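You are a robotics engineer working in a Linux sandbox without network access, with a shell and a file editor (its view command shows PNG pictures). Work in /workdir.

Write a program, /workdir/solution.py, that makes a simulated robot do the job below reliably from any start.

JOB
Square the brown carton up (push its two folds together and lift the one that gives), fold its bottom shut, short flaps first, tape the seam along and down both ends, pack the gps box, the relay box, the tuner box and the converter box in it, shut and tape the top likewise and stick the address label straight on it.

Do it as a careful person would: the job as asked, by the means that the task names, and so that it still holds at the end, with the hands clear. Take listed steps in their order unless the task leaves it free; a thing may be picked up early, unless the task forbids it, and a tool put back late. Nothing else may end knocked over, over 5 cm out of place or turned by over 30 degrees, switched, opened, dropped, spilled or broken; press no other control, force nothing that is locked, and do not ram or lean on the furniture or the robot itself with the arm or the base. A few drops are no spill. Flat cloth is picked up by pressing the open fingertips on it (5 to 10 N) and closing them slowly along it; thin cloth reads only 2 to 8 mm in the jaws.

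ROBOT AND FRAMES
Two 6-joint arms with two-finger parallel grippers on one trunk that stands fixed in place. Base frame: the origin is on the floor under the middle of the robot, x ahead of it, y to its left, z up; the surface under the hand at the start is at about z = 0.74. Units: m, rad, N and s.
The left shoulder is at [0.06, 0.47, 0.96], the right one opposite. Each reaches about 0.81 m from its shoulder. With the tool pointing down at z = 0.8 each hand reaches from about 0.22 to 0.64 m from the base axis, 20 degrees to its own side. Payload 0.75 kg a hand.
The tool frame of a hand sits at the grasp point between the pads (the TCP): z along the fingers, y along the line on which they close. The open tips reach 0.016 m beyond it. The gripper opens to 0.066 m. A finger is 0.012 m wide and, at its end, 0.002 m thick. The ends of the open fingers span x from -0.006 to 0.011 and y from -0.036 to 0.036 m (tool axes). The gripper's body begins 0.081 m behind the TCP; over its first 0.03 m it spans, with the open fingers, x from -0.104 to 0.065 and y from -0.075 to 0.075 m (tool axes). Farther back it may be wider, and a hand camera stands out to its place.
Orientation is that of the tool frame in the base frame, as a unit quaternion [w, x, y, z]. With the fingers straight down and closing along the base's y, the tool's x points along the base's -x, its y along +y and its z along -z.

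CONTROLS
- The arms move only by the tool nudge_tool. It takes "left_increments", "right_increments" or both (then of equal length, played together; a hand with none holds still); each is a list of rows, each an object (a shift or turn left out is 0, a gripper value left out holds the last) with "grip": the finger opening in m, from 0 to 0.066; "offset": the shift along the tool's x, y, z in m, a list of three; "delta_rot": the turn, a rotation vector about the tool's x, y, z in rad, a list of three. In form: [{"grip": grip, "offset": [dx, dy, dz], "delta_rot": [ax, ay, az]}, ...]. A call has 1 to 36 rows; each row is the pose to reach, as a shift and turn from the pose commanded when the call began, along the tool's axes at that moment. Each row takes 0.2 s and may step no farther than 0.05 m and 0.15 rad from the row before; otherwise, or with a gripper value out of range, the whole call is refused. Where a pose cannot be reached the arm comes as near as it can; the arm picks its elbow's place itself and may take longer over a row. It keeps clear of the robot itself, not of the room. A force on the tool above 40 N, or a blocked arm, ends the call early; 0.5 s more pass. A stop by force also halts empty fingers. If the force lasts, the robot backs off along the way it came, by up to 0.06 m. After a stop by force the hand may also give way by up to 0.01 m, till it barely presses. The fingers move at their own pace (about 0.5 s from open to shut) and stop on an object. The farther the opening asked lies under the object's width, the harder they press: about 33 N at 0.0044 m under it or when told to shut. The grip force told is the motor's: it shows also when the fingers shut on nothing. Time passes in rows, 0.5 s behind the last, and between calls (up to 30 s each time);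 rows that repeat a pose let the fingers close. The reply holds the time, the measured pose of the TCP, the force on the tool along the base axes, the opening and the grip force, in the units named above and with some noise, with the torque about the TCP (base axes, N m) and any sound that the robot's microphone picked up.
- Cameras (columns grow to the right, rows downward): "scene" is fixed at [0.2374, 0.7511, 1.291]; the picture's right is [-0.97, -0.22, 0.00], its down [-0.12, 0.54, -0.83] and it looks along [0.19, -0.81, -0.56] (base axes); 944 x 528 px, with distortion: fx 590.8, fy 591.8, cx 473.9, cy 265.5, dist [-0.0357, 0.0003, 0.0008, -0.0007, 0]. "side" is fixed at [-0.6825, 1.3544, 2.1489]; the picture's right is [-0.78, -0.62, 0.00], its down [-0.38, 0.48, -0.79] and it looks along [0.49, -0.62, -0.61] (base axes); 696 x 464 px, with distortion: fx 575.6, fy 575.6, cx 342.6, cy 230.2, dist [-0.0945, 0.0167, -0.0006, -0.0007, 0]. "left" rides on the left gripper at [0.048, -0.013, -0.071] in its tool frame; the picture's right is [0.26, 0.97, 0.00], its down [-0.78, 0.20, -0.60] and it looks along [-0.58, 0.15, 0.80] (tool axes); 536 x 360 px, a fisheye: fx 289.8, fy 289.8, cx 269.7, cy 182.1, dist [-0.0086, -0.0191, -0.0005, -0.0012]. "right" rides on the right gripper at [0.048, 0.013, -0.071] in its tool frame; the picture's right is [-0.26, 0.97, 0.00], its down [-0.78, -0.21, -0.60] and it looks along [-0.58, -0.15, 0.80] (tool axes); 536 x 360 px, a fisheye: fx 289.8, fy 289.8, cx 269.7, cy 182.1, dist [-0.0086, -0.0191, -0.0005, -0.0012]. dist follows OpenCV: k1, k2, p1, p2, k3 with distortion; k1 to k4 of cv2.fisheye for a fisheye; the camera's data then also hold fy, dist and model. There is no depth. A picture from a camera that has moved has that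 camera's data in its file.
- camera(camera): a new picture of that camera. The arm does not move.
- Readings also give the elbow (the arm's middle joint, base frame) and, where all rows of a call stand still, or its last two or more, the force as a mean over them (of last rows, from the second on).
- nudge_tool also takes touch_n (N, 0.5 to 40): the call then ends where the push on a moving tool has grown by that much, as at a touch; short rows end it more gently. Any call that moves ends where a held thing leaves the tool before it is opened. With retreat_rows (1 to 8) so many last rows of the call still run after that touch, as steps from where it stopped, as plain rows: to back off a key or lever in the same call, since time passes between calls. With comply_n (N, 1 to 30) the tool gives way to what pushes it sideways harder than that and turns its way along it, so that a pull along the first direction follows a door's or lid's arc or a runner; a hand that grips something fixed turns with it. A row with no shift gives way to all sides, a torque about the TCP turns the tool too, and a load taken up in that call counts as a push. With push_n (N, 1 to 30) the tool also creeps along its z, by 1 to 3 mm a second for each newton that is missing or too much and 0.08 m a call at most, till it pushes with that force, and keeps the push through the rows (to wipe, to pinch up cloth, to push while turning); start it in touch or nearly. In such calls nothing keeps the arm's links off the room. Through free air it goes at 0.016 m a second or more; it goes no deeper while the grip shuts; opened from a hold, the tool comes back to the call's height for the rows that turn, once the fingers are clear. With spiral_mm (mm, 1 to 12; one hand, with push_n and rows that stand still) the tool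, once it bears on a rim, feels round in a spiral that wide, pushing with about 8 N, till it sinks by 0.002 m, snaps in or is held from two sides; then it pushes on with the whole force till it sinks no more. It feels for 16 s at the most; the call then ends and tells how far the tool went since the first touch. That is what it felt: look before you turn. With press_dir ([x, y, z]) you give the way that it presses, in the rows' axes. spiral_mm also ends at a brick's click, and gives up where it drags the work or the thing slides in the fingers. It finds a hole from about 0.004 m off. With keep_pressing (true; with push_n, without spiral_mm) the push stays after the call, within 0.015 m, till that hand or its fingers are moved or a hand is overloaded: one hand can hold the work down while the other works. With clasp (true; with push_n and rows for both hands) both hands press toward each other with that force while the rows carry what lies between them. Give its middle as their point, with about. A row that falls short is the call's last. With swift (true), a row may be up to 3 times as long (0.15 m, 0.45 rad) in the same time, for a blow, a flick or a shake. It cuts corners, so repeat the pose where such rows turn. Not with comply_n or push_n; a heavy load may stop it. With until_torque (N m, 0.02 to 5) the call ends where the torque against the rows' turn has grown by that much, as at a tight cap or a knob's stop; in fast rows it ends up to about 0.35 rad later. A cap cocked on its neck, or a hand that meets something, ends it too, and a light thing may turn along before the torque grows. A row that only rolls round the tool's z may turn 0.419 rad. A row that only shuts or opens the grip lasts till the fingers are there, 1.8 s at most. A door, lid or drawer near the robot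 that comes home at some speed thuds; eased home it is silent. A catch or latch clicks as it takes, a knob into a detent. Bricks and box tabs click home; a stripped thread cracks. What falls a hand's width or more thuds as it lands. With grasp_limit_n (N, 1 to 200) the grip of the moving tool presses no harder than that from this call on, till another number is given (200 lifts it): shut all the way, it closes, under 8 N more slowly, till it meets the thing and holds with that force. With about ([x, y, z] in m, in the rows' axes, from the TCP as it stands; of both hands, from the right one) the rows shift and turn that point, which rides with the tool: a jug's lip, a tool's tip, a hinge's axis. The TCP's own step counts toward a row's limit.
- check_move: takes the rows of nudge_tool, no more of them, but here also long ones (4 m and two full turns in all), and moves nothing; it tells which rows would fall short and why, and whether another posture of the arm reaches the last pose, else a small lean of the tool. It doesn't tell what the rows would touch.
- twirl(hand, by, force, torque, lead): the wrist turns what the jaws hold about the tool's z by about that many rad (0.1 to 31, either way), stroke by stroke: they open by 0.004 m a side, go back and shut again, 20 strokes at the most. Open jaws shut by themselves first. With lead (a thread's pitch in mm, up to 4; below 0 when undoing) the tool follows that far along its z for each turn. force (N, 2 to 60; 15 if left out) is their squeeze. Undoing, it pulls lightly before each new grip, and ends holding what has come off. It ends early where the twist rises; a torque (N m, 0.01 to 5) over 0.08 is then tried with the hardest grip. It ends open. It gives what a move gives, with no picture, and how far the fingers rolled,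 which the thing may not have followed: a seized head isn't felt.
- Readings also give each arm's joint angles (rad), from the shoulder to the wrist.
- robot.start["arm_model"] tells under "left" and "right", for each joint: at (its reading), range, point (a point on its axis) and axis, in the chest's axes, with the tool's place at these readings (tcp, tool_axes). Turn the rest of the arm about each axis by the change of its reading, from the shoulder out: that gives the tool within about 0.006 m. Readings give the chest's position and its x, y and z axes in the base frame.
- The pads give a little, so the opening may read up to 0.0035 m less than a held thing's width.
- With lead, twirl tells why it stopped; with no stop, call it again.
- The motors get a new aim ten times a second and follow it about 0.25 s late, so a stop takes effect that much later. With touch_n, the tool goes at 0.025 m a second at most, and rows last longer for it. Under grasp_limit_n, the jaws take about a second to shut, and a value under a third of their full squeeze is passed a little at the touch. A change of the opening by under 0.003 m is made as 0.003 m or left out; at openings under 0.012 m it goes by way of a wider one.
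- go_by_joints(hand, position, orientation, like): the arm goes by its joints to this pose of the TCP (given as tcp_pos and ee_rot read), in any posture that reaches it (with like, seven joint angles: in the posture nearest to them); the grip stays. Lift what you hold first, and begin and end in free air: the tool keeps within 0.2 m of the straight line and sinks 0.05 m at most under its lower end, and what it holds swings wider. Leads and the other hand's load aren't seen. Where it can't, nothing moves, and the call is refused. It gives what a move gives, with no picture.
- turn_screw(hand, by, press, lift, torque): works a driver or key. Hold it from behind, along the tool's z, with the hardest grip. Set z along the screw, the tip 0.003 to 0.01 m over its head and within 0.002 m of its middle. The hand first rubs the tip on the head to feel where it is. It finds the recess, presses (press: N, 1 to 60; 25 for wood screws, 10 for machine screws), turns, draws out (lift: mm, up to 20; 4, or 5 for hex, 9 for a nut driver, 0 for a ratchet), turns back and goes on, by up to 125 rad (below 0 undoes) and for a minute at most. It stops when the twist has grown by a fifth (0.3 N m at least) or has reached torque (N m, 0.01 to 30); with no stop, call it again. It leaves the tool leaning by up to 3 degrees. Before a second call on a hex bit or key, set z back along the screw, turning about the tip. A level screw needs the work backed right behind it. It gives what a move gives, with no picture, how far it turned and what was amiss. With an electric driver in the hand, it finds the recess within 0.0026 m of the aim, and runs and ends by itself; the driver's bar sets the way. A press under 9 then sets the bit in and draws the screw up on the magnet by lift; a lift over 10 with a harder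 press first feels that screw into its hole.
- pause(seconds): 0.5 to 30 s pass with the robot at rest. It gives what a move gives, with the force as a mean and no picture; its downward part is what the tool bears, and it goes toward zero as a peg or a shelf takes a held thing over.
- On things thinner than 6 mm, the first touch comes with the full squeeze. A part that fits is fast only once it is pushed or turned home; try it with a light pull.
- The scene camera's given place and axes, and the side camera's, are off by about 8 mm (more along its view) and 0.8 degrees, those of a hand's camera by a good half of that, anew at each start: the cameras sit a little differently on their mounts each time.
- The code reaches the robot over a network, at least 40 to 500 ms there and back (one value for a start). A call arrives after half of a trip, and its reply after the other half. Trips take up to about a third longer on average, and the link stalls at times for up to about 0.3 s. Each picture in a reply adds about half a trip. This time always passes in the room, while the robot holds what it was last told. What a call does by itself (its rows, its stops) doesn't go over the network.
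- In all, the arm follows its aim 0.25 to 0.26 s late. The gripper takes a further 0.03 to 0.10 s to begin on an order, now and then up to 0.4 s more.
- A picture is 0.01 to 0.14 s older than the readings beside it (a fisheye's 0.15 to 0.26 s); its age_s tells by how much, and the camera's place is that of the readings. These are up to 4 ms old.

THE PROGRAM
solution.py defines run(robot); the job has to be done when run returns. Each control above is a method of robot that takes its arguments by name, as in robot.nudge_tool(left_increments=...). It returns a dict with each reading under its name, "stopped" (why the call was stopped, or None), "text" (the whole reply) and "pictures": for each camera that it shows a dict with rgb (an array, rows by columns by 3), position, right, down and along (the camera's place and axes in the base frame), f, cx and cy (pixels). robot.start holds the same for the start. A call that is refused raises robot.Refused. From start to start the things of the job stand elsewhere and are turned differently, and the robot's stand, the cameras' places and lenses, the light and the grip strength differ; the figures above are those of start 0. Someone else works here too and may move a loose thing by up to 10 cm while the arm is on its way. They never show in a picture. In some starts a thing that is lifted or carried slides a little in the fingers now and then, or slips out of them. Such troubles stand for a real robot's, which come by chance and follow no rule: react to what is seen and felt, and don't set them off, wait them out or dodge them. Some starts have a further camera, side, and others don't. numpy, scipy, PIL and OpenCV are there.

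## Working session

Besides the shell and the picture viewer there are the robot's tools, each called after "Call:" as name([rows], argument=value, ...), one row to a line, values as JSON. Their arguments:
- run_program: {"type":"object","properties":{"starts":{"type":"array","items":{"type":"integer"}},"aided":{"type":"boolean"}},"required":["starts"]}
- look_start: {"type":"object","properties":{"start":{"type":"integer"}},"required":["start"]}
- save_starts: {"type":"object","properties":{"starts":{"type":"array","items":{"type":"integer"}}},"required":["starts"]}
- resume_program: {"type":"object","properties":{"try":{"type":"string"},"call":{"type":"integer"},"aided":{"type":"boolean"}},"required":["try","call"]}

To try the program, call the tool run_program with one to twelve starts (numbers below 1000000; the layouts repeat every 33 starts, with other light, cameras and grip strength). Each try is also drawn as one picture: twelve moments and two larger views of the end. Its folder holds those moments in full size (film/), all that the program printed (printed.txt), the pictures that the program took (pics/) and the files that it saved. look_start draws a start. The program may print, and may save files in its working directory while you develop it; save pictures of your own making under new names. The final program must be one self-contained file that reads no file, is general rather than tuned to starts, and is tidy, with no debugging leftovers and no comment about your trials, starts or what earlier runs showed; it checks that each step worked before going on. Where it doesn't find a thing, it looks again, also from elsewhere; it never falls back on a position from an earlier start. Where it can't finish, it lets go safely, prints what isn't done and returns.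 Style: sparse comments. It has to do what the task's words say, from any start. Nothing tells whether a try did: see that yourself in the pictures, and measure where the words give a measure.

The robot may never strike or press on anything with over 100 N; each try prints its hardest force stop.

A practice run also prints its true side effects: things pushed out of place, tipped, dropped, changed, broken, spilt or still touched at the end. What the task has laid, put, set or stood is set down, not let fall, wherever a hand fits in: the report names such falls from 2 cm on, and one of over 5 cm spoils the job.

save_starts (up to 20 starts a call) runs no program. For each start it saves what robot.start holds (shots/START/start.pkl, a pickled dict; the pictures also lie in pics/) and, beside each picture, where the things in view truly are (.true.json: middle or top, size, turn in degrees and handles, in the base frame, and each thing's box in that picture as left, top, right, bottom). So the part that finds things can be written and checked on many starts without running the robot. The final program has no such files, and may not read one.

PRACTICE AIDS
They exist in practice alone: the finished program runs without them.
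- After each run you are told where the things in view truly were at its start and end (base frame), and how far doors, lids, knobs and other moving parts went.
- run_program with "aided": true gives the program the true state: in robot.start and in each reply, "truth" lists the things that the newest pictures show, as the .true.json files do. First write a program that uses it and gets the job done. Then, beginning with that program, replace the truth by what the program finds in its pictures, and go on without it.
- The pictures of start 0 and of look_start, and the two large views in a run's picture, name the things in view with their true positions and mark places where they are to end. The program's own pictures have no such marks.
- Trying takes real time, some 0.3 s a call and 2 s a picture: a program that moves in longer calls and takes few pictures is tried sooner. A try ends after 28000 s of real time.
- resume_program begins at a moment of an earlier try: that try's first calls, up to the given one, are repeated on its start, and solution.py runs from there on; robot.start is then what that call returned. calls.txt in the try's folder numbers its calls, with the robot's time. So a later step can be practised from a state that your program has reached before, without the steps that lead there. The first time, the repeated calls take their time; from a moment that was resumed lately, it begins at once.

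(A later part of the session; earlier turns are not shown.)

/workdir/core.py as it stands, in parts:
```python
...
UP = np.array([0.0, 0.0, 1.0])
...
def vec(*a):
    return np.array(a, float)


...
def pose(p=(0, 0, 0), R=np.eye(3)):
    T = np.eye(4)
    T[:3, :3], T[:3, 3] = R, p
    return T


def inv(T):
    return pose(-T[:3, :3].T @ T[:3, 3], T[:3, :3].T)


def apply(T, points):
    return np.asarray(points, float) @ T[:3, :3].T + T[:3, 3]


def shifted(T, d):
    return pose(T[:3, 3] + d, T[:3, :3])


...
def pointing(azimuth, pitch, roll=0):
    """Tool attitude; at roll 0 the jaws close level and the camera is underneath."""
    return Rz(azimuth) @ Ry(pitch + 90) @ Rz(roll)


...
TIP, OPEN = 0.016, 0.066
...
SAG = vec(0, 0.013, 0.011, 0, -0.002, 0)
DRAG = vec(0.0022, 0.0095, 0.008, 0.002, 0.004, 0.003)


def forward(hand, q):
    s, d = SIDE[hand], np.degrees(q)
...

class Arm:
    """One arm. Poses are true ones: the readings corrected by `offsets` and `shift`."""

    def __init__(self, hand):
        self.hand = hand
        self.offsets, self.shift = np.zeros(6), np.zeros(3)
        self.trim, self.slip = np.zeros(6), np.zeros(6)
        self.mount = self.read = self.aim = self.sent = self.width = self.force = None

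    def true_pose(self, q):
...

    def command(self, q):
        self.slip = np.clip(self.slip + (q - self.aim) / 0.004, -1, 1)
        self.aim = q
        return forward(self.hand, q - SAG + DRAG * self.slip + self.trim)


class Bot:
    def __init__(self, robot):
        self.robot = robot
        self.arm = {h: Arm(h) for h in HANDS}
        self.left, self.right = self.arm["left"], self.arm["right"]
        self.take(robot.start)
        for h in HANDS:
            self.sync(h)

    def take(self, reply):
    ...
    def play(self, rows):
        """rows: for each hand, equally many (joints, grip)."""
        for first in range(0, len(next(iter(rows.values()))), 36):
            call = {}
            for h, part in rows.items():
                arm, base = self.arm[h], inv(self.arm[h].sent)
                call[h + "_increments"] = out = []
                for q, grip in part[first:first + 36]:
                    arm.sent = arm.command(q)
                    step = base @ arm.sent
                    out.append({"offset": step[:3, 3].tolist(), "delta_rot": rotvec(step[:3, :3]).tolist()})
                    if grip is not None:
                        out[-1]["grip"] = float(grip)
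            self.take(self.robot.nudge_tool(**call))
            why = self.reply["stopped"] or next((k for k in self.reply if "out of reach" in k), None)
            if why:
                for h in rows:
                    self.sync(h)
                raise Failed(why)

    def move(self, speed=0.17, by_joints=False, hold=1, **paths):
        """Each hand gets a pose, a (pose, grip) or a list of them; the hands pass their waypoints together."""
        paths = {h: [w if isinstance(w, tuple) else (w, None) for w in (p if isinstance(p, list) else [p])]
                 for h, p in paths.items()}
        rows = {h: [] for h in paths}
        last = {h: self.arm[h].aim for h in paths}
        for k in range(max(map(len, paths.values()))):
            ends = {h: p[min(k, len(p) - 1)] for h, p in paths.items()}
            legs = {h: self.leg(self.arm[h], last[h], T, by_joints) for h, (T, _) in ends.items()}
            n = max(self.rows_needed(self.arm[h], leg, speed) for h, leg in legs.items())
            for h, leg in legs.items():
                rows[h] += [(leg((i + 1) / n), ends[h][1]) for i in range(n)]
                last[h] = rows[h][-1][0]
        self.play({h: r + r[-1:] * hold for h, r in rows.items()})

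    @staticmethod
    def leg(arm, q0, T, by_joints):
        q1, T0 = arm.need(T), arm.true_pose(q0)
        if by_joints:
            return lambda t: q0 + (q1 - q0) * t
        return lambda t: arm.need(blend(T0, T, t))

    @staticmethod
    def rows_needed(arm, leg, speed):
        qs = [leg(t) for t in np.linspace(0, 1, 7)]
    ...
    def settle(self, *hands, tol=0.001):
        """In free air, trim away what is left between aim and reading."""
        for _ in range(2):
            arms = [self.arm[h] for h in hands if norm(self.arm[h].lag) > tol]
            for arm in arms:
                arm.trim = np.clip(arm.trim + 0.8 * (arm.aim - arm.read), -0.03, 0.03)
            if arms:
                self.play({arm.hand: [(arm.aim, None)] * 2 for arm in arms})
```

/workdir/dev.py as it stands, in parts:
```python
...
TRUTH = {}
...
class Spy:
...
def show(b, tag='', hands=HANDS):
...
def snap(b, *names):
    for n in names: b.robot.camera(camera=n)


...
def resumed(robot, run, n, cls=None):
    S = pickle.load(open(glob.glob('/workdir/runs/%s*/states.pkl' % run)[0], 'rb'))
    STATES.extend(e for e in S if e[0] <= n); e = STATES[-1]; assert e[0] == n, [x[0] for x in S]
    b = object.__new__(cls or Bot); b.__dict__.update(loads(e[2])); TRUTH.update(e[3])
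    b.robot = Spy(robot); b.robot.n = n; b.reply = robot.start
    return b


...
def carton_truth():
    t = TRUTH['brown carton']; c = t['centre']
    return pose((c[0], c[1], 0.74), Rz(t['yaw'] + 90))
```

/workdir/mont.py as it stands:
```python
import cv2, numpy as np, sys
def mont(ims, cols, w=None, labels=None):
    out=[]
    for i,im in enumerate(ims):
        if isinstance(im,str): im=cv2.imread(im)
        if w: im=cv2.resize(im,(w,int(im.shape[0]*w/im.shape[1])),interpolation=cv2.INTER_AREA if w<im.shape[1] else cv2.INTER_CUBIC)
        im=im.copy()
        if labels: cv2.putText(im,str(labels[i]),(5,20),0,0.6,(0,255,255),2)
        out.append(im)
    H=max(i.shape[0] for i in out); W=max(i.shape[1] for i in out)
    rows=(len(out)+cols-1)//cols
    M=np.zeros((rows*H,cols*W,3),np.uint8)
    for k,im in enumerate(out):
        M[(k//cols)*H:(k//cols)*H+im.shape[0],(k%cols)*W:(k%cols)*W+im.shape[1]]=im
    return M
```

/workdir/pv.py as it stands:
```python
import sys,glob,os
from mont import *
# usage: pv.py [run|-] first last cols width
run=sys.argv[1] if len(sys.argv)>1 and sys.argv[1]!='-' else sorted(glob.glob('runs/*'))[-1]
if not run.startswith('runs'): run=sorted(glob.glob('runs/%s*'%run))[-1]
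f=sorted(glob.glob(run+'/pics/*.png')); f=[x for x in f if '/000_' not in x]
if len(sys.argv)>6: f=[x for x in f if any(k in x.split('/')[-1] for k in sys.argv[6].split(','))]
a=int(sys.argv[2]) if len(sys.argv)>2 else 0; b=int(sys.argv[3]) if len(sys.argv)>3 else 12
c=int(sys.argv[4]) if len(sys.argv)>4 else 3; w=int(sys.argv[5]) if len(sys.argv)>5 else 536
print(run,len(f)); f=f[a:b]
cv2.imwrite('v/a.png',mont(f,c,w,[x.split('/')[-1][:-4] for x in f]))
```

Call:
resume_program(try="029_start34", call=8, aided=true)

```text
start 34: the program ran to its end; ended at 34 s after 16 calls; force stops 0; side effects: pc carton right is still touched; pc carton left is still touched; picture: runs/033_start34/film.png
truly, at the start (base frame, m): brown carton middle [0.462, 0.041, 0.742], turned -86.0 degrees; gps box middle [0.508, 0.296, 0.76], turned 106.0 degrees; brown carton inside top [0.418, 0.038, 0.818], turned -86.0 degrees; relay box middle [0.475, 0.381, 0.757], turned 106.0 degrees; tuner box middle [0.39, 0.26, 0.756], turned 106.0 degrees; converter box middle [0.358, 0.347, 0.762], turned 106.0 degrees; address label middle [0.334, -0.519, 0.815], turned -104.0 degrees; brown carton back bottom flap middle [0.385, -0.115, 0.751], turned to 0.0 degrees (shut 90.0, open 0.0); brown carton front bottom flap middle [0.373, 0.034, 0.742], turned to 0.0 degrees (shut 90.0, open 0.0); brown carton left bottom flap middle [0.375, 0.07, 0.748], turned to 0.0 degrees (shut 90.0, open 0.0); brown carton right bottom flap middle [0.392, -0.15, 0.744], turned to -0.0 degrees (shut 90.0, open 0.0); black order tray middle [0.43, 0.321, 0.747], turned 106.0 degrees; brown carton back wall middle [0.474, -0.108, 0.751], turned to 178.0 degrees (shut 90.0, open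 0.0); brown carton left wall middle [0.459, 0.076, 0.748], turned to 2.0 degrees (shut 90.0, open 0.0); brown carton left top flap middle [0.544, 0.083, 0.748], turned to 0.0 degrees (shut 90.0, open 0.0); brown carton back top flap middle [0.562, -0.101, 0.751], turned to 0.0 degrees (shut 90.0, open 0.0)
truly, at the end (base frame, m): brown carton middle [0.421, 0.058, 0.773], turned -84.0 degrees; gps box middle [0.508, 0.296, 0.76], turned 106.0 degrees; brown carton inside top [0.374, 0.075, 0.846], turned -84.0 degrees; relay box middle [0.475, 0.381, 0.757], turned 106.0 degrees; tuner box middle [0.39, 0.26, 0.756], turned 106.0 degrees; converter box middle [0.358, 0.347, 0.762], turned 106.0 degrees; address label middle [0.334, -0.519, 0.815], turned -104.0 degrees; brown carton left wall middle [0.417, 0.093, 0.769], turned to 2.0 degrees (shut 90.0, open 0.0); brown carton right wall middle [0.438, -0.118, 0.827], turned to 2.0 degrees (shut 90.0, open 0.0); brown carton left top flap middle [0.502, 0.102, 0.769], turned to 0.0 degrees (shut 90.0, open 0.0); brown carton back wall middle [0.435, -0.082, 0.824], turned to 178.0 degrees (shut 90.0, open 0.0); brown carton right bottom flap middle [0.354, -0.126, 0.827], turned to 0.0 degrees (shut 90.0, open 0.0); brown carton right top flap middle [0.523, -0.109, 0.827], turned to -0.0 degrees (shut 90.0, open 0.0); brown carton left bottom flap middle [0.333, 0.085, 0.769], turned to 0.0 degrees (shut 90.0, open 0.0); brown carton front top flap middle [0.509, 0.067, 0.773], turned to 0.0 degrees (shut 90.0, open 0.0); red tape gun middle [0.432, -0.311, 0.769], turned -7.0 degrees
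truly, parts that move: brown carton back bottom flap turns from 90 (shut) to 0 (open) degrees: 0 at the start, 0 to 0 on the way, 0 at the end; brown carton front bottom flap turns from 90 (shut) to 0 (open) degrees: 0 at the start, 0 to 0.1 on the way, 0.1 at the end; brown carton left bottom flap turns from 90 (shut) to 0 (open) degrees: 0 at the start, 0 to 0 on the way, 0 at the end; brown carton right bottom flap turns from 90 (shut) to 0 (open) degrees: -0 at the start, -0 to -0 on the way, 0 at the end; brown carton back wall turns from 90 (shut) to 0 (open) degrees: 178 at the start, 178 to 178 on the way, 178 at the end; brown carton left wall turns from 90 (shut) to 0 (open) degrees: 2 at the start, 2 to 2 on the way, 2 at the end; brown carton left top flap turns from 90 (shut) to 0 (open) degrees: 0 at the start, 0 to 0 on the way, 0 at the end; brown carton back top flap turns from 90 (shut) to 0 (open) degrees: 0 at the start, 0 to 0 on the way, 0 at the end
above [10 t13] l lag[-1 -2  3] F[ 4 -3 -2] r lag[-1  0  2] F[ 4  2 -2] | lw=2 [0.411, 0.049, 0.742] y-89.0 t0
low [11 t14] l lag[-1 -1  0] F[ 1 -1  3] r lag[ 0 -2 -3] F[0 1 6] | lw=2 [0.411, 0.049, 0.742] y-89.0 t0
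table [12 t15] l lag[ 0 -2 -2] F[-4  5 11] r lag[ 0 -6 -6] F[-2  3 10] | lw=2 [0.411, 0.049, 0.742] y-89.0 t0
[0.4093 0.1689 0.7462] [ 0.4153 -0.2149  0.7492]
preload [13 t17] l lag[ -8 -12  -3] F[-8 12 13] r lag[-6  5 -3] F[-6 -8 11] | lw=2 [0.412, 0.056, 0.742] y-88.0 t0
[0.4175 0.1606 0.7458] [ 0.4218 -0.2006  0.7445]
arc 10 16 [14 t20] l lag[ -9 -10  -3] F[-5  9 11] r lag[-4  9  5] F[ 0 -6 -2] | lw=2 [0.412, 0.055, 0.748] y-89.0 t3
[0.4183 0.159  0.7459] [ 0.419  -0.2016  0.7643]
2.0
arc 20 16 [15 t22] l lag[-10  -9  -3] F[-5  9 11] r lag[-7 13  4] F[ 0 -6 -2] | lw=2 [0.413, 0.055, 0.755] y-88.0 t7
[0.4194 0.1585 0.7464] [ 0.4221 -0.1993  0.7907]
2.0
arc 20 22 [18 t24] l lag[-10  -9  -3] F[-5 11 13] r lag[-11  18   1] F[ -3 -10   0] | lw=2 rw=2 [0.414, 0.055, 0.756] y-88.0 t8
[0.4194 0.1585 0.7464] [ 0.4263 -0.1984  0.7933]
2.0
arc 20 28 [19 t26] l lag[ -9 -10  -3] F[-7 11 13] r lag[-13  25   4] F[ -3 -14   2] | lw=2 rw=2 [0.415, 0.055, 0.756] y-87.0 t7
[0.419  0.1586 0.7464] [ 0.4282 -0.1989  0.7904]
2.0
arc 30 28 [20 t28] l lag[ -9 -10  -3] F[-7 11 14] r lag[-19  31   5] F[  0 -13   0] | lw=2 rw=2 [0.417, 0.056, 0.763] y-86.0 t11
[0.4189 0.1589 0.7458] [ 0.434  -0.1945  0.8127]
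2.0
arc 35 28 [21 t30] l lag[-10 -10  -3] F[-6 11 14] r lag[-23  36   5] F[  2 -15   0] | lw=2 rw=2 [0.418, 0.057, 0.766] y-86.0 t13
[0.4192 0.1587 0.7461] [ 0.4381 -0.1921  0.8237]
2.0
arc 40 28 [22 t32] l lag[-10 -10  -3] F[-5 11 14] r lag[-27  41   4] F[  0 -17   1] | lw=2 rw=2 [0.419, 0.057, 0.769] y-85.0 t14
[0.4192 0.1587 0.7461] [ 0.442  -0.1894  0.8357]
2.0
arc 45 28 [23 t34] l lag[-10 -10  -3] F[-7 11 14] r lag[-32  46   3] F[  1 -19   2] | lw=2 rw=2 [0.421, 0.058, 0.773] y-84.0 t16
[0.4192 0.1587 0.7461] [ 0.4468 -0.1858  0.8466]
2.0
```

```bash
cd /workdir && python3 pv.py 033 0 4 2 800
```

```text
runs/033_start34 4
```

View /workdir/v/a.png

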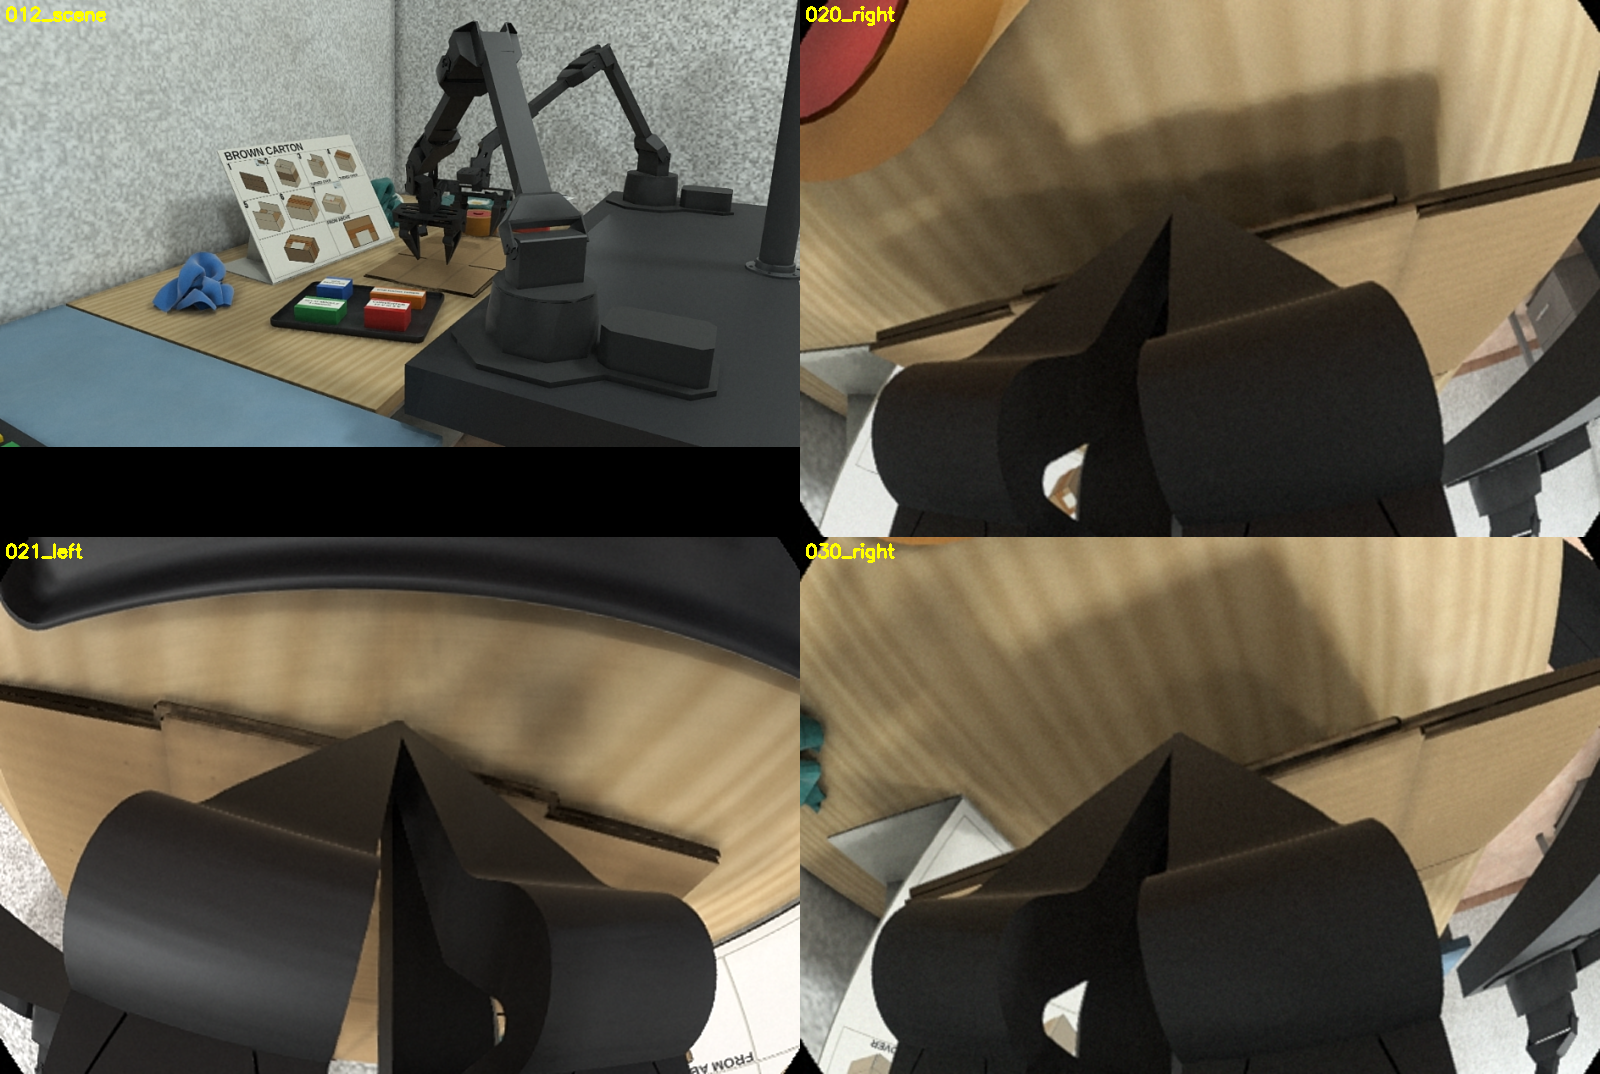

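```bash
cd /workdir && python3 -c "
import cv2,numpy as np,glob
from mont import *
d='runs/033_start34/pics/'
def c(f,x,y,w=110,h=60):
    im=cv2.imread(d+f)[y:y+h,x:x+w]; im=(255*(im/255.)**0.5).astype(np.uint8); return cv2.resize(im,None,fx=7,fy=7,interpolation=cv2.INTER_CUBIC)
cv2.imwrite('v/a.png',mont([c('021_left.png',70,95),c('021_left.png',310,145),c('020_right.png',100,175),c('020_right.png',340,110)],2))"
```

```text
(no output)
```

View /workdir/v/a.png

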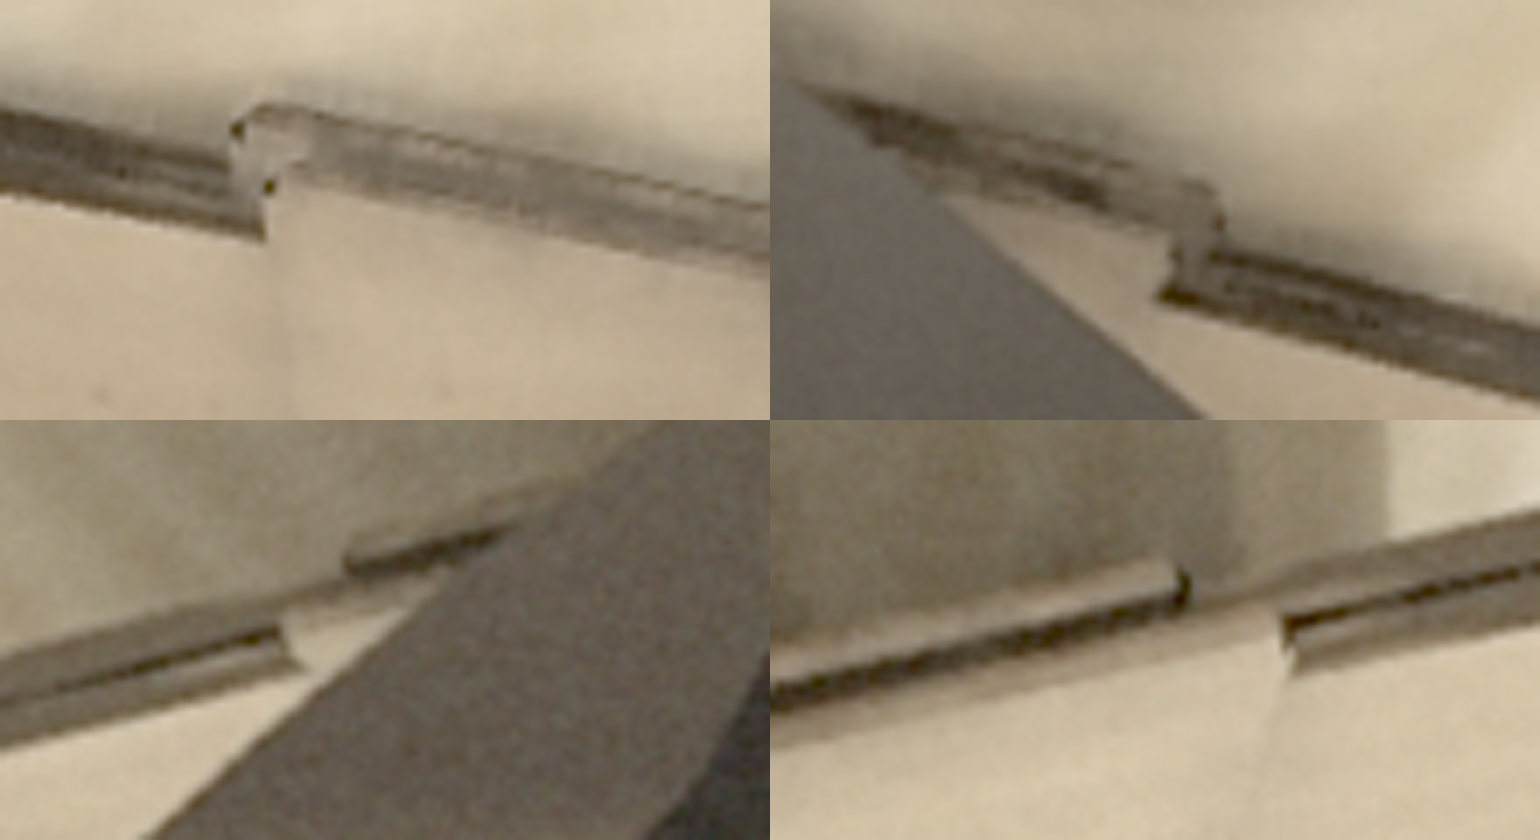

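```bash
cd /workdir && cat > e4.py <<'EOF'
def edge(p, R, x=-0.006): return pose(p - R @ vec(x, 0, TIP), R)
def cz(a): return apply(a.at, (-0.006, 0, TIP))[2]
def creep(b, h, z):
    a = b.arm[h]
    for _ in range(7):
        e = z - cz(a)
        if e < 0.0003: break
        b.move(speed=0.03, **{h: shifted(a.goal, UP * min(0.8 * e, 0.004))})
@safe
def run(robot):
    b = resumed(robot, '029', 8); snap(b, 'scene')
    PL = 72
    for c in (0.0085, 0.007, 0.0055, 0.004):
        C = carton_truth(); Y = C[:3, 1]
        def L(y, z): return C @ edge(vec(0, y, z), pointing(-90, PL))
        def Rt(y, z): return C @ edge(vec(0, y, z), pointing(90, 82))
        b.move(left=(L(0.12, 0.03), 0), right=(Rt(-0.266, 0.03), 0))
        b.move(speed=0.04, left=L(0.12, 0.004), right=Rt(-0.266, 0.000)); show(b, 'table')
        z0 = cz(b.right); print('z', cz(b.left), z0)
        b.move(speed=0.03, right=shifted(b.right.goal, UP * (c + z0 - apply(b.right.goal, (-0.006, 0, TIP))[2] - 0.003)))
        creep(b, 'right', z0 + c); print('c', c, cz(b.right) - z0)
        b.move(speed=0.03, left=L(0.09, 0.003)); show(b, 'preload'); print(cz(b.left), cz(b.right) - z0)
        G = b.right.goal
        for up, p in ((0.012, 0.008), (0.03, 0.014), (0.035, 0.025), (0.035, 0.035), (0.035, 0.045)):
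            b.move(speed=0.04, hold=2, right=shifted(G, UP * up + Y * p)); show(b, 'push %d' % (p * 1000))
            if TRUTH['brown carton left wall']['now'] > 5: return
        b.move(speed=0.05, right=[shifted(G, UP * 0.01 + Y * 0.01), shifted(G, -Y * 0.005)])
        b.move(speed=0.05, left=[L(0.11, 0.008), L(0.12, 0.03)], right=shifted(G, UP * 0.03 - Y * 0.005)); show(b, 'off')
EOF
./mk e4.py; python3 dry.py 029 8 | grep -v lag | head -5
```

```text
z 0.7384527192322313 0.7343273430851224
c 0.0085 0.011813580837425008
0.7402818339737617 0.011813580837425008
z 0.7384527192322313 0.7363760326690084
c 0.007 0.01243650101458349
```

Call:
resume_program(try="029_start34", call=8, aided=true)

```text
start 34: the program ran to its end; ended at 60 s after 36 calls; force stops 1, the hardest at 40 N; side effects: none; picture: runs/034_start34/film.png
truly, at the start (base frame, m): brown carton middle [0.462, 0.041, 0.742], turned -86.0 degrees; gps box middle [0.508, 0.296, 0.76], turned 106.0 degrees; brown carton inside top [0.418, 0.038, 0.818], turned -86.0 degrees; relay box middle [0.475, 0.381, 0.757], turned 106.0 degrees; tuner box middle [0.39, 0.26, 0.756], turned 106.0 degrees; converter box middle [0.358, 0.347, 0.762], turned 106.0 degrees; address label middle [0.334, -0.519, 0.815], turned -104.0 degrees; brown carton back bottom flap middle [0.385, -0.115, 0.751], turned to 0.0 degrees (shut 90.0, open 0.0); brown carton front bottom flap middle [0.373, 0.034, 0.742], turned to 0.0 degrees (shut 90.0, open 0.0); brown carton left bottom flap middle [0.375, 0.07, 0.748], turned to 0.0 degrees (shut 90.0, open 0.0); brown carton right bottom flap middle [0.392, -0.15, 0.744], turned to -0.0 degrees (shut 90.0, open 0.0); black order tray middle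 [0.43, 0.321, 0.747], turned 106.0 degrees; brown carton back wall middle [0.474, -0.108, 0.751], turned to 178.0 degrees (shut 90.0, open 0.0); brown carton left wall middle [0.459, 0.076, 0.748], turned to 2.0 degrees (shut 90.0, open 0.0); brown carton left top flap middle [0.544, 0.083, 0.748], turned to 0.0 degrees (shut 90.0, open 0.0); brown carton back top flap middle [0.562, -0.101, 0.751], turned to 0.0 degrees (shut 90.0, open 0.0)
truly, at the end (base frame, m): brown carton middle [0.407, 0.024, 0.742], turned -87.0 degrees; gps box middle [0.508, 0.296, 0.76], turned 106.0 degrees; brown carton inside top [0.363, 0.022, 0.818], turned -87.0 degrees; relay box middle [0.475, 0.381, 0.757], turned 106.0 degrees; tuner box middle [0.39, 0.26, 0.756], turned 106.0 degrees; converter box middle [0.358, 0.347, 0.762], turned 106.0 degrees; address label middle [0.334, -0.519, 0.815], turned -104.0 degrees; red tape gun middle [0.44, -0.319, 0.769], turned -6.0 degrees; brown carton left wall middle [0.406, 0.059, 0.748], turned to 2.0 degrees (shut 90.0, open 0.0); brown carton right wall middle [0.417, -0.161, 0.744], turned to 2.0 degrees (shut 90.0, open 0.0); brown carton left top flap middle [0.491, 0.064, 0.748], turned to 0.0 degrees (shut 90.0, open 0.0); brown carton left bottom flap middle [0.321, 0.055, 0.748], turned to 0.0 degrees (shut 90.0, open 0.0); brown carton right bottom flap middle [0.332, -0.165, 0.744], turned to 0.0 degrees (shut 90.0, open 0.0); brown carton back wall middle [0.415, -0.126, 0.751], turned to 178.0 degrees (shut 90.0, open 0.0); brown carton right top flap middle [0.502, -0.156, 0.744], turned to -0.0 degrees (shut 90.0, open 0.0); brown carton front top flap middle [0.496, 0.029, 0.742], turned to 0.0 degrees (shut 90.0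, open 0.0)
truly, parts that move: brown carton back bottom flap turns from 90 (shut) to 0 (open) degrees: 0 at the start, 0 to 0 on the way, 0 at the end; brown carton front bottom flap turns from 90 (shut) to 0 (open) degrees: 0 at the start, 0 to 0.1 on the way, 0.1 at the end; brown carton left bottom flap turns from 90 (shut) to 0 (open) degrees: 0 at the start, 0 to 0 on the way, 0 at the end; brown carton right bottom flap turns from 90 (shut) to 0 (open) degrees: -0 at the start, -0 to -0 on the way, 0 at the end; brown carton back wall turns from 90 (shut) to 0 (open) degrees: 178 at the start, 178 to 178 on the way, 178 at the end; brown carton left wall turns from 90 (shut) to 0 (open) degrees: 2 at the start, 2 to 2 on the way, 2 at the end; brown carton left top flap turns from 90 (shut) to 0 (open) degrees: 0 at the start, 0 to 0 on the way, 0 at the end; brown carton back top flap turns from 90 (shut) to 0 (open) degrees: 0 at the start, 0 to 0 on the way, 0 at the end
2155961936
push 8 [17 t22] l lag[-8 -6 -3] F[-1  4  8] r lag[0 0 2] F[ 0  0 -3] | lw=2 [0.41, 0.04, 0.742] y-88.0 t0
push 14 [18 t24] l lag[-8 -4 -4] F[-2  5  8] r lag[0 0 2] F[-1 -1 -4] | lw=2 [0.409, 0.039, 0.742] y-88.0 t0
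push 25 [19 t25] l lag[-7 -3 -4] F[-2  3  6] r lag[-2  0  0] F[-2 -2 -1] | lw=2 [0.409, 0.038, 0.742] y-88.0 t0
push 35 [20 t26] l lag[-7 -3 -4] F[-2  3  5] r lag[-1  0  0] F[-4 -3  1] | lw=2 [0.409, 0.038, 0.742] y-88.0 t0
push 45 [21 t28] l lag[-7 -2 -4] F[0 3 6] r lag[0 0 1] F[-3 -3  1] | lw=2 [0.409, 0.037, 0.742] y-88.0 t0
off [23 t32] l lag[ 1 -1  4] F[ 3 -3 -3] r lag[-1  0  2] F[-1  0 -2] | lw=2 [0.409, 0.037, 0.742] y-88.0 t0
table [25 t34] l lag[-1  1 -2] F[-6  6  9] r lag[ 0 -4 -4] F[-1  2  9] | lw=2 [0.409, 0.037, 0.742] y-88.0 t0
z 0.7459635734360671 0.7439445207658605
c 0.007 0.006702031501318206
preload [29 t39] l lag[-9 -8 -3] F[-4  8  8] r lag[1 0 2] F[ 3  1 -4] | lw=2 [0.409, 0.03, 0.742] y-88.0 t0
0.7460466982985318 0.0075583906377652
push 8 [30 t41] l lag[-8 -5 -4] F[-2  4  8] r lag[0 0 2] F[ 0  0 -3] | lw=2 [0.408, 0.028, 0.742] y-88.0 t0
push 14 [31 t42] l lag[-7 -4 -3] F[-2  4  6] r lag[0 0 2] F[ 0  1 -3] | lw=2 [0.408, 0.026, 0.742] y-87.0 t0
push 25 [32 t44] l lag[-7 -3 -3] F[-1  3  6] r lag[-1  0  0] F[-2  0 -2] | lw=2 [0.408, 0.026, 0.742] y-87.0 t0
push 35 [33 t45] l lag[-6 -2 -3] F[-2  3  4] r lag[-1  0 -1] F[-4 -3  2] | lw=2 [0.408, 0.025, 0.742] y-87.0 t0
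push 45 [34 t46] l lag[-6 -2 -3] F[-1  4  5] r lag[-1 -1 -1] F[-3 -2  1] | lw=2 [0.407, 0.025, 0.742] y-87.0 t0
off [36 t51] l lag[1 0 3] F[ 4 -3 -3] r lag[-1  1  2] F[-1  0 -3] | lw=2 [0.407, 0.024, 0.742] y-87.0 t0
table [38 t53] l lag[-2  1 -3] F[-5  6  8] r lag[-1 -5 -4] F[-1  2  9] | lw=2 [0.407, 0.024, 0.742] y-87.0 t0
z 0.7468161144506511 0.7444706076107601
c 0.0055 0.007020191493236849
EXTRA {'stopped in row 6 (left hand)': 'the force on the tool passed its limit at 40 N (the readings are from after the stop); the commanded pose is now the measured one'}
 'preload'); print(cz(b.left), cz(b.right) - z0)
    ~~~~~~^^^^^^^^^^^^^^^^^^^^^^^^^^^^^^^^^
  File "solution.py", line 238, in move
    self.play({h: r + r[-1:] * hold for h, r in rows.items()})
    ~~~~~~~~~^^^^^^^^^^^^^^^^^^^^^^^^^^^^^^^^^^^^^^^^^^^^^^^^^
  File "solution.py", line 223, in play
    raise Failed(why)
<run_path>.Failed: stopped in row 6 (left hand): the force on the tool passed its limit at 40 N (the readings are from after the stop); the commanded pose is now the measured one
```

```bash
cd /workdir && head -8 runs/034*/printed.txt | cut -c1-200; ls runs/034*/film; python3 -c "
import cv2
im=cv2.imread('runs/034_start34/film.png'); print(im.shape)"
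```

```text
table [11 t15] l lag[ 0 -2 -2] F[-5  5 14] r lag[-1 -1 -2] F[1 1 7] | lw=2 [0.411, 0.049, 0.742] y-89.0 t0
z 0.7460761282642623 0.7424189326881239
c 0.0085 0.008898147774051735
preload [16 t21] l lag[-10 -11  -3] F[-3  7  9] r lag[1 1 3] F[ 3  1 -3] | lw=2 [0.411, 0.045, 0.742] y-89.0 t0
0.7458046491070628 0.009306652155961936
push 8 [17 t22] l lag[-8 -6 -3] F[-1  4  8] r lag[0 0 2] F[ 0  0 -3] | lw=2 [0.41, 0.04, 0.742] y-88.0 t0
push 14 [18 t24] l lag[-8 -4 -4] F[-2  5  8] r lag[0 0 2] F[-1 -1 -4] | lw=2 [0.409, 0.039, 0.742] y-88.0 t0
push 25 [19 t25] l lag[-7 -3 -4] F[-2  3  6] r lag[-2  0  0] F[-2 -2 -1] | lw=2 [0.409, 0.038, 0.742] y-88.0 t0
00_10s.png
01_12s.png
02_17s.png
03_22s.png
04_28s.png
05_33s.png
06_33s.png
07_39s.png
08_45s.png
09_51s.png
10_56s.png
11_60s.png
(1000, 1280, 3)
```

View /workdir/runs/034_start34/film.png

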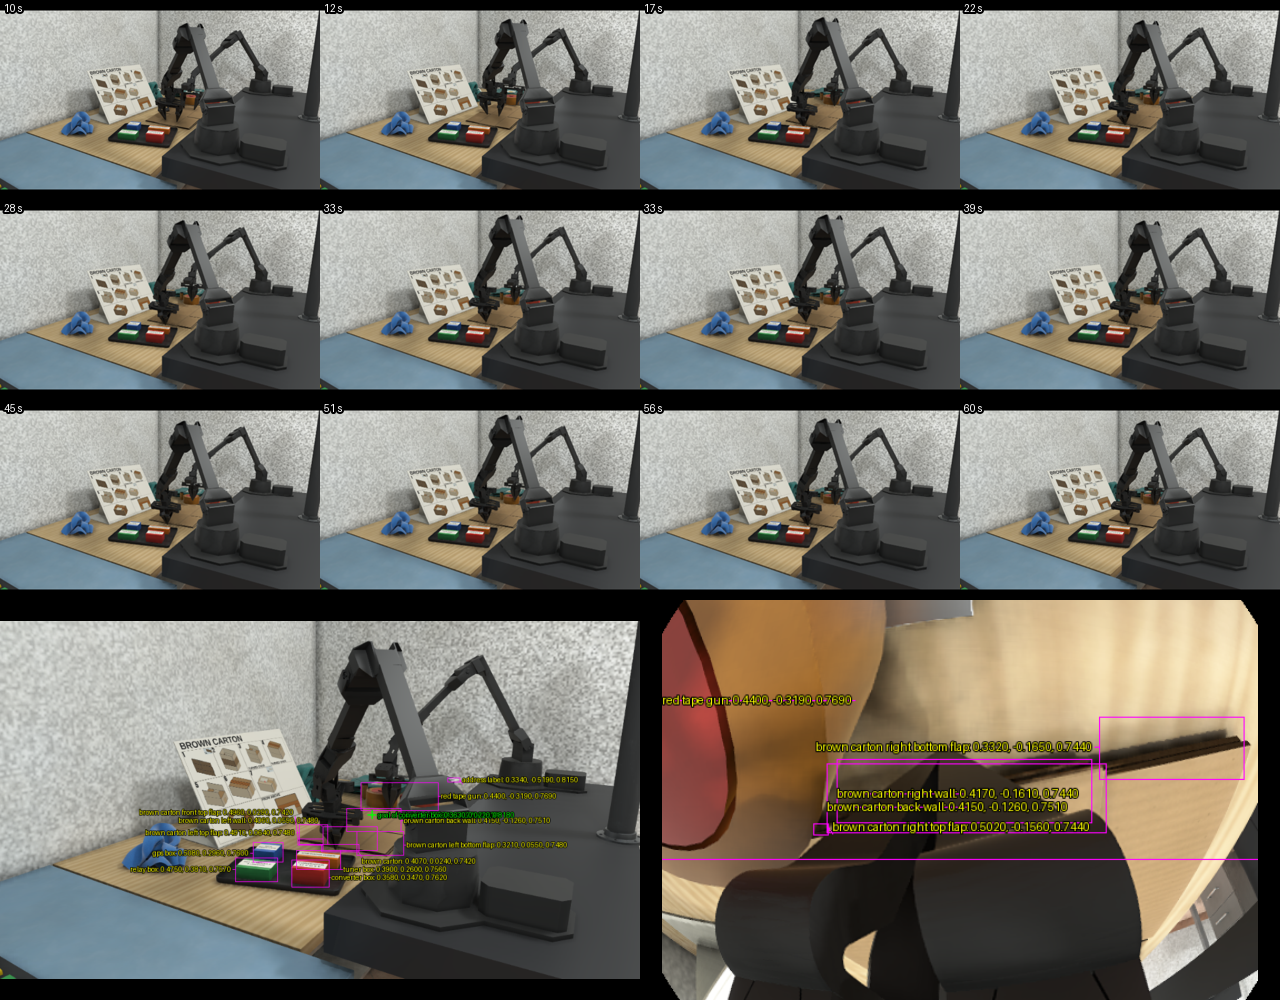

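```bash
cd /workdir && python3 - <<'EOF'
s=open('core.py').read()
s=s.replace('''DRAG = vec(0.0022, 0.0095, 0.008, 0.002, 0.004, 0.003)
''','''DRAG = vec(0.0022, 0.0095, 0.008, 0.002, 0.004, 0.003)
STIFF = vec(70, 265, 225, 90, 200, 10)
NO_PUSH = np.zeros(3)
''')
s=s.replace('''class Arm:
''','''def jacobian(hand, q):
    """How the finger ends move with each joint."""
    def tips(q):
        return apply(forward(hand, q), (0, 0, TIP))
    return np.column_stack([(tips(q + d) - tips(q - d)) / 2e-4 for d in 1e-4 * np.eye(6)])


class Arm:
''')
s=s.replace('''        self.trim, self.slip = np.zeros(6), np.zeros(6)
        self.mount''','''        self.trim, self.slip, self.push = np.zeros(6), np.zeros(6), NO_PUSH
        self.mount''')
s=s.replace('''    def command(self, q):
        self.slip = np.clip(self.slip + (q - self.aim) / 0.004, -1, 1)
        self.aim = q
        return forward(self.hand, q - SAG + DRAG * self.slip + self.trim)
''','''    def command(self, q, push=NO_PUSH):
        """The pose to send so that the arm stands at q and bears on the work with `push`."""
        self.slip = np.clip(self.slip + (q - self.aim) / 0.004, -1, 1)
        self.aim, self.push = q, push
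        bend = jacobian(self.hand, q).T @ push / STIFF if push.any() else 0
        return forward(self.hand, q - SAG + DRAG * self.slip + self.trim + bend)
''')
s=s.replace('''equally many (joints, grip)."""''','''equally many (joints, grip, push)."""''')
s=s.replace('''                for q, grip in part[first:first + 36]:
                    arm.sent = arm.command(q)''','''                for q, grip, push in part[first:first + 36]:
                    arm.sent = arm.command(q, push)''')
old=s[s.index('    def move(self'):s.index('    @staticmethod\n    def leg')]
new='''    def move(self, speed=0.17, by_joints=False, hold=1, **paths):
        """Each hand gets a pose, a Way or a list of them; the hands pass their waypoints together."""
        paths = {h: [w if isinstance(w, Way) else Way(w) for w in (p if isinstance(p, list) else [p])]
                 for h, p in paths.items()}
        rows = {h: [(self.arm[h].aim, None, self.arm[h].push)] for h in paths}
        for k in range(max(map(len, paths.values()))):
            ends = {h: p[min(k, len(p) - 1)] for h, p in paths.items()}
            legs = {h: self.leg(self.arm[h], rows[h][-1][0], w.pose, by_joints) for h, w in ends.items()}
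            n = max(self.rows_needed(self.arm[h], legs[h], speed) + int(norm(w.push - rows[h][-1][2]) / 3)
                    for h, w in ends.items())
            for h, w in ends.items():
                was = rows[h][-1][2]
                rows[h] += [(legs[h](t), w.grip, was + (w.push - was) * t) for t in np.arange(1, n + 1) / n]
        self.play({h: r[1:] + r[-1:] * hold for h, r in rows.items()})

'''
s=s.replace(old,new)
s=s.replace("[(arm.aim, None)] * 2","[(arm.aim, None, NO_PUSH)] * 2")
s=s.replace('''class Bot:
''','''Way = namedtuple("Way", "pose grip push", defaults=(None, NO_PUSH))


class Bot:
''')
s=s.replace("import cv2\n","from collections import namedtuple\n\nimport cv2\n",1)
open('core.py','w').write(s)
d=open('dev.py').read()
d=d.replace("b.robot = Spy(robot); b.robot.n = n; b.reply = robot.start","b.robot = Spy(robot); b.robot.n = n; b.reply = robot.start\n    for a in b.arm.values(): a.push = getattr(a, 'push', NO_PUSH)")
open('dev.py','w').write(d)
EOF
cat > e4.py <<'EOF'
def edge(p, R, x=-0.006): return pose(p - R @ vec(x, 0, TIP), R)
def cp(T): return apply(T, (-0.006, 0, TIP))
def cz(a): return cp(a.at)[2]
def creep(b, h, z):
    a = b.arm[h]
    for _ in range(7):
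        e = z - cz(a)
        if e < 0.0003: break
        b.move(speed=0.03, **{h: shifted(a.goal, UP * min(0.8 * e, 0.004))})
@safe
def run(robot):
    b = resumed(robot, '029', 8); snap(b, 'scene')
    PL = 72; R = b.right
    C = carton_truth(); Y = C[:3, 1]
    def L(y, z): return C @ edge(vec(0, y, z), pointing(-90, PL))
    def Rt(y, z): return C @ edge(vec(0.005, y, z), pointing(90, 82))
    b.move(left=Way(L(0.114, 0.03), 0), right=Way(Rt(-0.266, 0.03), 0))
    b.move(speed=0.04, left=L(0.114, 0.004), right=Rt(-0.266, 0.005))
    b.move(speed=0.03, right=Way(Rt(-0.246, 0.005), push=Y * 4)); show(b, 'close up')
    y0 = apply(inv(C), cp(R.at))[1]; print('y0', y0)
    for c in (0.0085, 0.007, 0.0055, 0.004):
        b.move(speed=0.04, right=[Rt(y0 - 0.004, 0.006), Rt(y0 - 0.004, 0.000)]); show(b, 'table')
        z0 = cz(R); print('z', cz(b.left), z0)
        b.move(speed=0.03, right=shifted(R.goal, UP * (c + z0 - cp(R.goal)[2] - 0.003)))
        creep(b, 'right', z0 + c); print('c', c, cz(R) - z0, apply(inv(C), cp(R.at)))
        b.play({'right': [(R.aim + vec(0.05 * t, 0, 0, 0, 0, 0), None, NO_PUSH) for t in (0.2, 0.4, 0.6, 0.8, 1, 1)]}); show(b, 'preload'); print(cz(R) - z0, apply(inv(C), cp(R.at)))
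        G = R.at
        for up, f in ((0.003, 7), (0.03, 7), (0.03, 11), (0.03, 15), (0.03, 19), (0.03, 23)):
            b.move(speed=0.04, hold=2, right=Way(shifted(G, UP * up + Y * up * 0.05), push=Y * f)); show(b, 'push %d' % f)
            if TRUTH['brown carton left wall']['now'] > 5: return
        b.move(speed=0.05, right=[Way(shifted(G, UP * 0.03), push=Y * 5), Way(G, push=Y * 5)]); show(b, 'down')
        y0 = apply(inv(C), cp(R.at))[1]
EOF
./mk e4.py; python3 dry.py 029 8 | grep -v lag | head -5
```

```text
y0 -0.23551705628994493
z 0.7384037914784742 0.7375680589255932
c 0.0085 0.010623532265201963 [ 0.008  -0.2365  0.0082]
0.010623532265201963 [-0.0062 -0.2185  0.0082]
z 0.7384037914784742 0.7374908558752369
```

Call:
resume_program(try="029_start34", call=8, aided=true)

```text
start 34: the program ran to its end; ended at 96 s after 58 calls; force stops 0; side effects: none; picture: runs/035_start34/film.png
truly, at the start (base frame, m): brown carton middle [0.462, 0.041, 0.742], turned -86.0 degrees; gps box middle [0.508, 0.296, 0.76], turned 106.0 degrees; brown carton inside top [0.418, 0.038, 0.818], turned -86.0 degrees; relay box middle [0.475, 0.381, 0.757], turned 106.0 degrees; tuner box middle [0.39, 0.26, 0.756], turned 106.0 degrees; converter box middle [0.358, 0.347, 0.762], turned 106.0 degrees; address label middle [0.334, -0.519, 0.815], turned -104.0 degrees; brown carton back bottom flap middle [0.385, -0.115, 0.751], turned to 0.0 degrees (shut 90.0, open 0.0); brown carton front bottom flap middle [0.373, 0.034, 0.742], turned to 0.0 degrees (shut 90.0, open 0.0); brown carton left bottom flap middle [0.375, 0.07, 0.748], turned to 0.0 degrees (shut 90.0, open 0.0); brown carton right bottom flap middle [0.392, -0.15, 0.744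], turned to -0.0 degrees (shut 90.0, open 0.0); black order tray middle [0.43, 0.321, 0.747], turned 106.0 degrees; brown carton back wall middle [0.474, -0.108, 0.751], turned to 178.0 degrees (shut 90.0, open 0.0); brown carton left wall middle [0.459, 0.076, 0.748], turned to 2.0 degrees (shut 90.0, open 0.0); brown carton left top flap middle [0.544, 0.083, 0.748], turned to 0.0 degrees (shut 90.0, open 0.0); brown carton back top flap middle [0.562, -0.101, 0.751], turned to 0.0 degrees (shut 90.0, open 0.0)
truly, at the end (base frame, m): brown carton middle [0.422, 0.062, 0.742], turned -84.0 degrees; gps box middle [0.508, 0.296, 0.76], turned 106.0 degrees; brown carton inside top [0.377, 0.057, 0.818], turned -84.0 degrees; relay box middle [0.475, 0.381, 0.757], turned 106.0 degrees; tuner box middle [0.39, 0.26, 0.756], turned 106.0 degrees; converter box middle [0.358, 0.347, 0.762], turned 106.0 degrees; address label middle [0.334, -0.519, 0.815], turned -104.0 degrees; brown carton back bottom flap middle [0.349, -0.097, 0.751], turned to 0.0 degrees (shut 90.0, open 0.0); brown carton back wall middle [0.438, -0.087, 0.751], turned to 178.0 degrees (shut 90.0, open 0.0); brown carton left wall middle [0.418, 0.097, 0.748], turned to 2.0 degrees (shut 90.0, open 0.0); brown carton left bottom flap middle [0.334, 0.088, 0.748], turned to 0.0 degrees (shut 90.0, open 0.0); brown carton left top flap middle [0.502, 0.106, 0.748], turned to 0.0 degrees (shut 90.0, open 0.0); brown carton back top flap middle [0.526, -0.078, 0.751], turned to 0.0 degrees (shut 90.0, open 0.0); black order tray middle [0.43, 0.321, 0.747], turned 106.0 degrees; brown carton front bottom flap middle [0.333, 0.052, 0.742], turned to 0.1 degrees (shut 90.0, open 0.0); brown carton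 front top flap middle [0.51, 0.071, 0.742], turned to 0.1 degrees (shut 90.0, open 0.0)
truly, parts that move: brown carton back bottom flap turns from 90 (shut) to 0 (open) degrees: 0 at the start, 0 to 0 on the way, 0 at the end; brown carton front bottom flap turns from 90 (shut) to 0 (open) degrees: 0 at the start, 0 to 0.1 on the way, 0.1 at the end; brown carton left bottom flap turns from 90 (shut) to 0 (open) degrees: 0 at the start, 0 to 0 on the way, 0 at the end; brown carton right bottom flap turns from 90 (shut) to 0 (open) degrees: -0 at the start, -0 to -0 on the way, -0 at the end; brown carton back wall turns from 90 (shut) to 0 (open) degrees: 178 at the start, 178 to 178 on the way, 178 at the end; brown carton left wall turns from 90 (shut) to 0 (open) degrees: 2 at the start, 2 to 2 on the way, 2 at the end; brown carton left top flap turns from 90 (shut) to 0 (open) degrees: 0 at the start, 0 to 0 on the way, 0 at the end; brown carton back top flap turns from 90 (shut) to 0 (open) degrees: 0 at the start, 0 to 0 on the way, 0 at the end
0 -49  -7] F[ 0  0 -2] | lw=2 [0.416, 0.06, 0.742] y-87.0 t0
down [40 t57] l lag[-1 -1 -2] F[-4  4 12] r lag[  7 -13  -2] F[2 0 1] | lw=2 [0.416, 0.06, 0.742] y-87.0 t0
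table [41 t59] l lag[-2 -2 -2] F[-5  5 13] r lag[  0  -5 -13] F[-14 -11  26] | lw=2 [0.417, 0.061, 0.742] y-86.0 t0
z 0.746163206795071 0.753532543335748
c 0.0055 0.005240921111362762 [ 0.0044 -0.2096  0.0188]
preload [45 t64] l lag[-2 -2 -3] F[-4  4 12] r lag[-1 -1  2] F[ 2  2 -1] | lw=2 [0.418, 0.061, 0.742] y-86.0 t0
0.005533155660226607 [-0.0097 -0.1932  0.0191]
push 7 [46 t65] l lag[-2 -2 -3] F[-4  3 13] r lag[  9 -16  -1] F[-1 -2 -1] | lw=2 [0.418, 0.061, 0.742] y-86.0 t0
push 7 [47 t67] l lag[-2 -2 -3] F[-4  4 12] r lag[  9 -15   1] F[-1  0 -3] | lw=2 [0.418, 0.061, 0.742] y-86.0 t0
push 11 [48 t69] l lag[-2 -2 -3] F[-4  4 11] r lag[ 15 -23  -2] F[ 1  0 -2] | lw=2 [0.418, 0.061, 0.742] y-86.0 t0
push 15 [49 t70] l lag[-2 -2 -3] F[-4  3 11] r lag[ 21 -32  -4] F[ 2  0 -2] | lw=2 [0.418, 0.061, 0.742] y-86.0 t0
push 19 [50 t71] l lag[-2 -2 -3] F[-4  3 12] r lag[ 26 -42  -7] F[ 1  2 -2] | lw=2 [0.418, 0.061, 0.742] y-86.0 t0
push 23 [51 t73] l lag[-2 -2 -3] F[-5  4 12] r lag[ 34 -51  -8] F[ 1  1 -3] | lw=2 [0.418, 0.061, 0.742] y-86.0 t0
down [52 t76] l lag[-2 -2 -3] F[-3  4 13] r lag[  6 -11  -2] F[1 1 2] | lw=2 [0.418, 0.061, 0.742] y-86.0 t0
table [53 t77] l lag[-2 -2 -2] F[-4  5 11] r lag[ -1  -5 -13] F[-14 -12  25] | lw=2 [0.421, 0.062, 0.742] y-84.0 t0
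z 0.746163206795071 0.7534954319814776
c 0.004 0.00434827497155077 [ 0.0048 -0.1847  0.0178]
preload [59 t84] l lag[-3 -2 -3] F[-5  5 12] r lag[-2  0  2] F[ 1  0 -2] | lw=2 [0.422, 0.062, 0.742] y-84.0 t0
0.006259630549215189 [-0.0101 -0.1677  0.0198]
push 7 [60 t86] l lag[-3 -2 -3] F[-4  3 12] r lag[ 10 -15  -1] F[-2 -1 -1] | lw=2 [0.422, 0.062, 0.742] y-84.0 t0
push 7 [61 t88] l lag[-3 -2 -3] F[-4  5 12] r lag[ 11 -15   1] F[ 0 -1 -2] | lw=2 [0.422, 0.062, 0.742] y-84.0 t0
push 11 [62 t89] l lag[-3 -2 -3] F[-3  5 11] r lag[ 17 -25  -2] F[-1 -1 -3] | lw=2 [0.422, 0.062, 0.742] y-84.0 t0
push 15 [63 t90] l lag[-3 -2 -3] F[-4  4 12] r lag[ 22 -34  -5] F[ 2  2 -2] | lw=2 [0.422, 0.062, 0.742] y-84.0 t0
push 19 [64 t92] l lag[-3 -2 -3] F[-4  4 12] r lag[ 30 -42  -7] F[ 0  0 -2] | lw=2 [0.422, 0.062, 0.742] y-84.0 t0
push 23 [65 t93] l lag[-3 -2 -3] F[-4  4 12] r lag[ 36 -50  -9] F[-2 -1 -2] | lw=2 [0.422, 0.062, 0.742] y-84.0 t0
down [66 t96] l lag[-3 -2 -3] F[-5  4 12] r lag[  8 -11  -2] F[1 0 2] | lw=2 [0.422, 0.062, 0.742] y-84.0 t0
```

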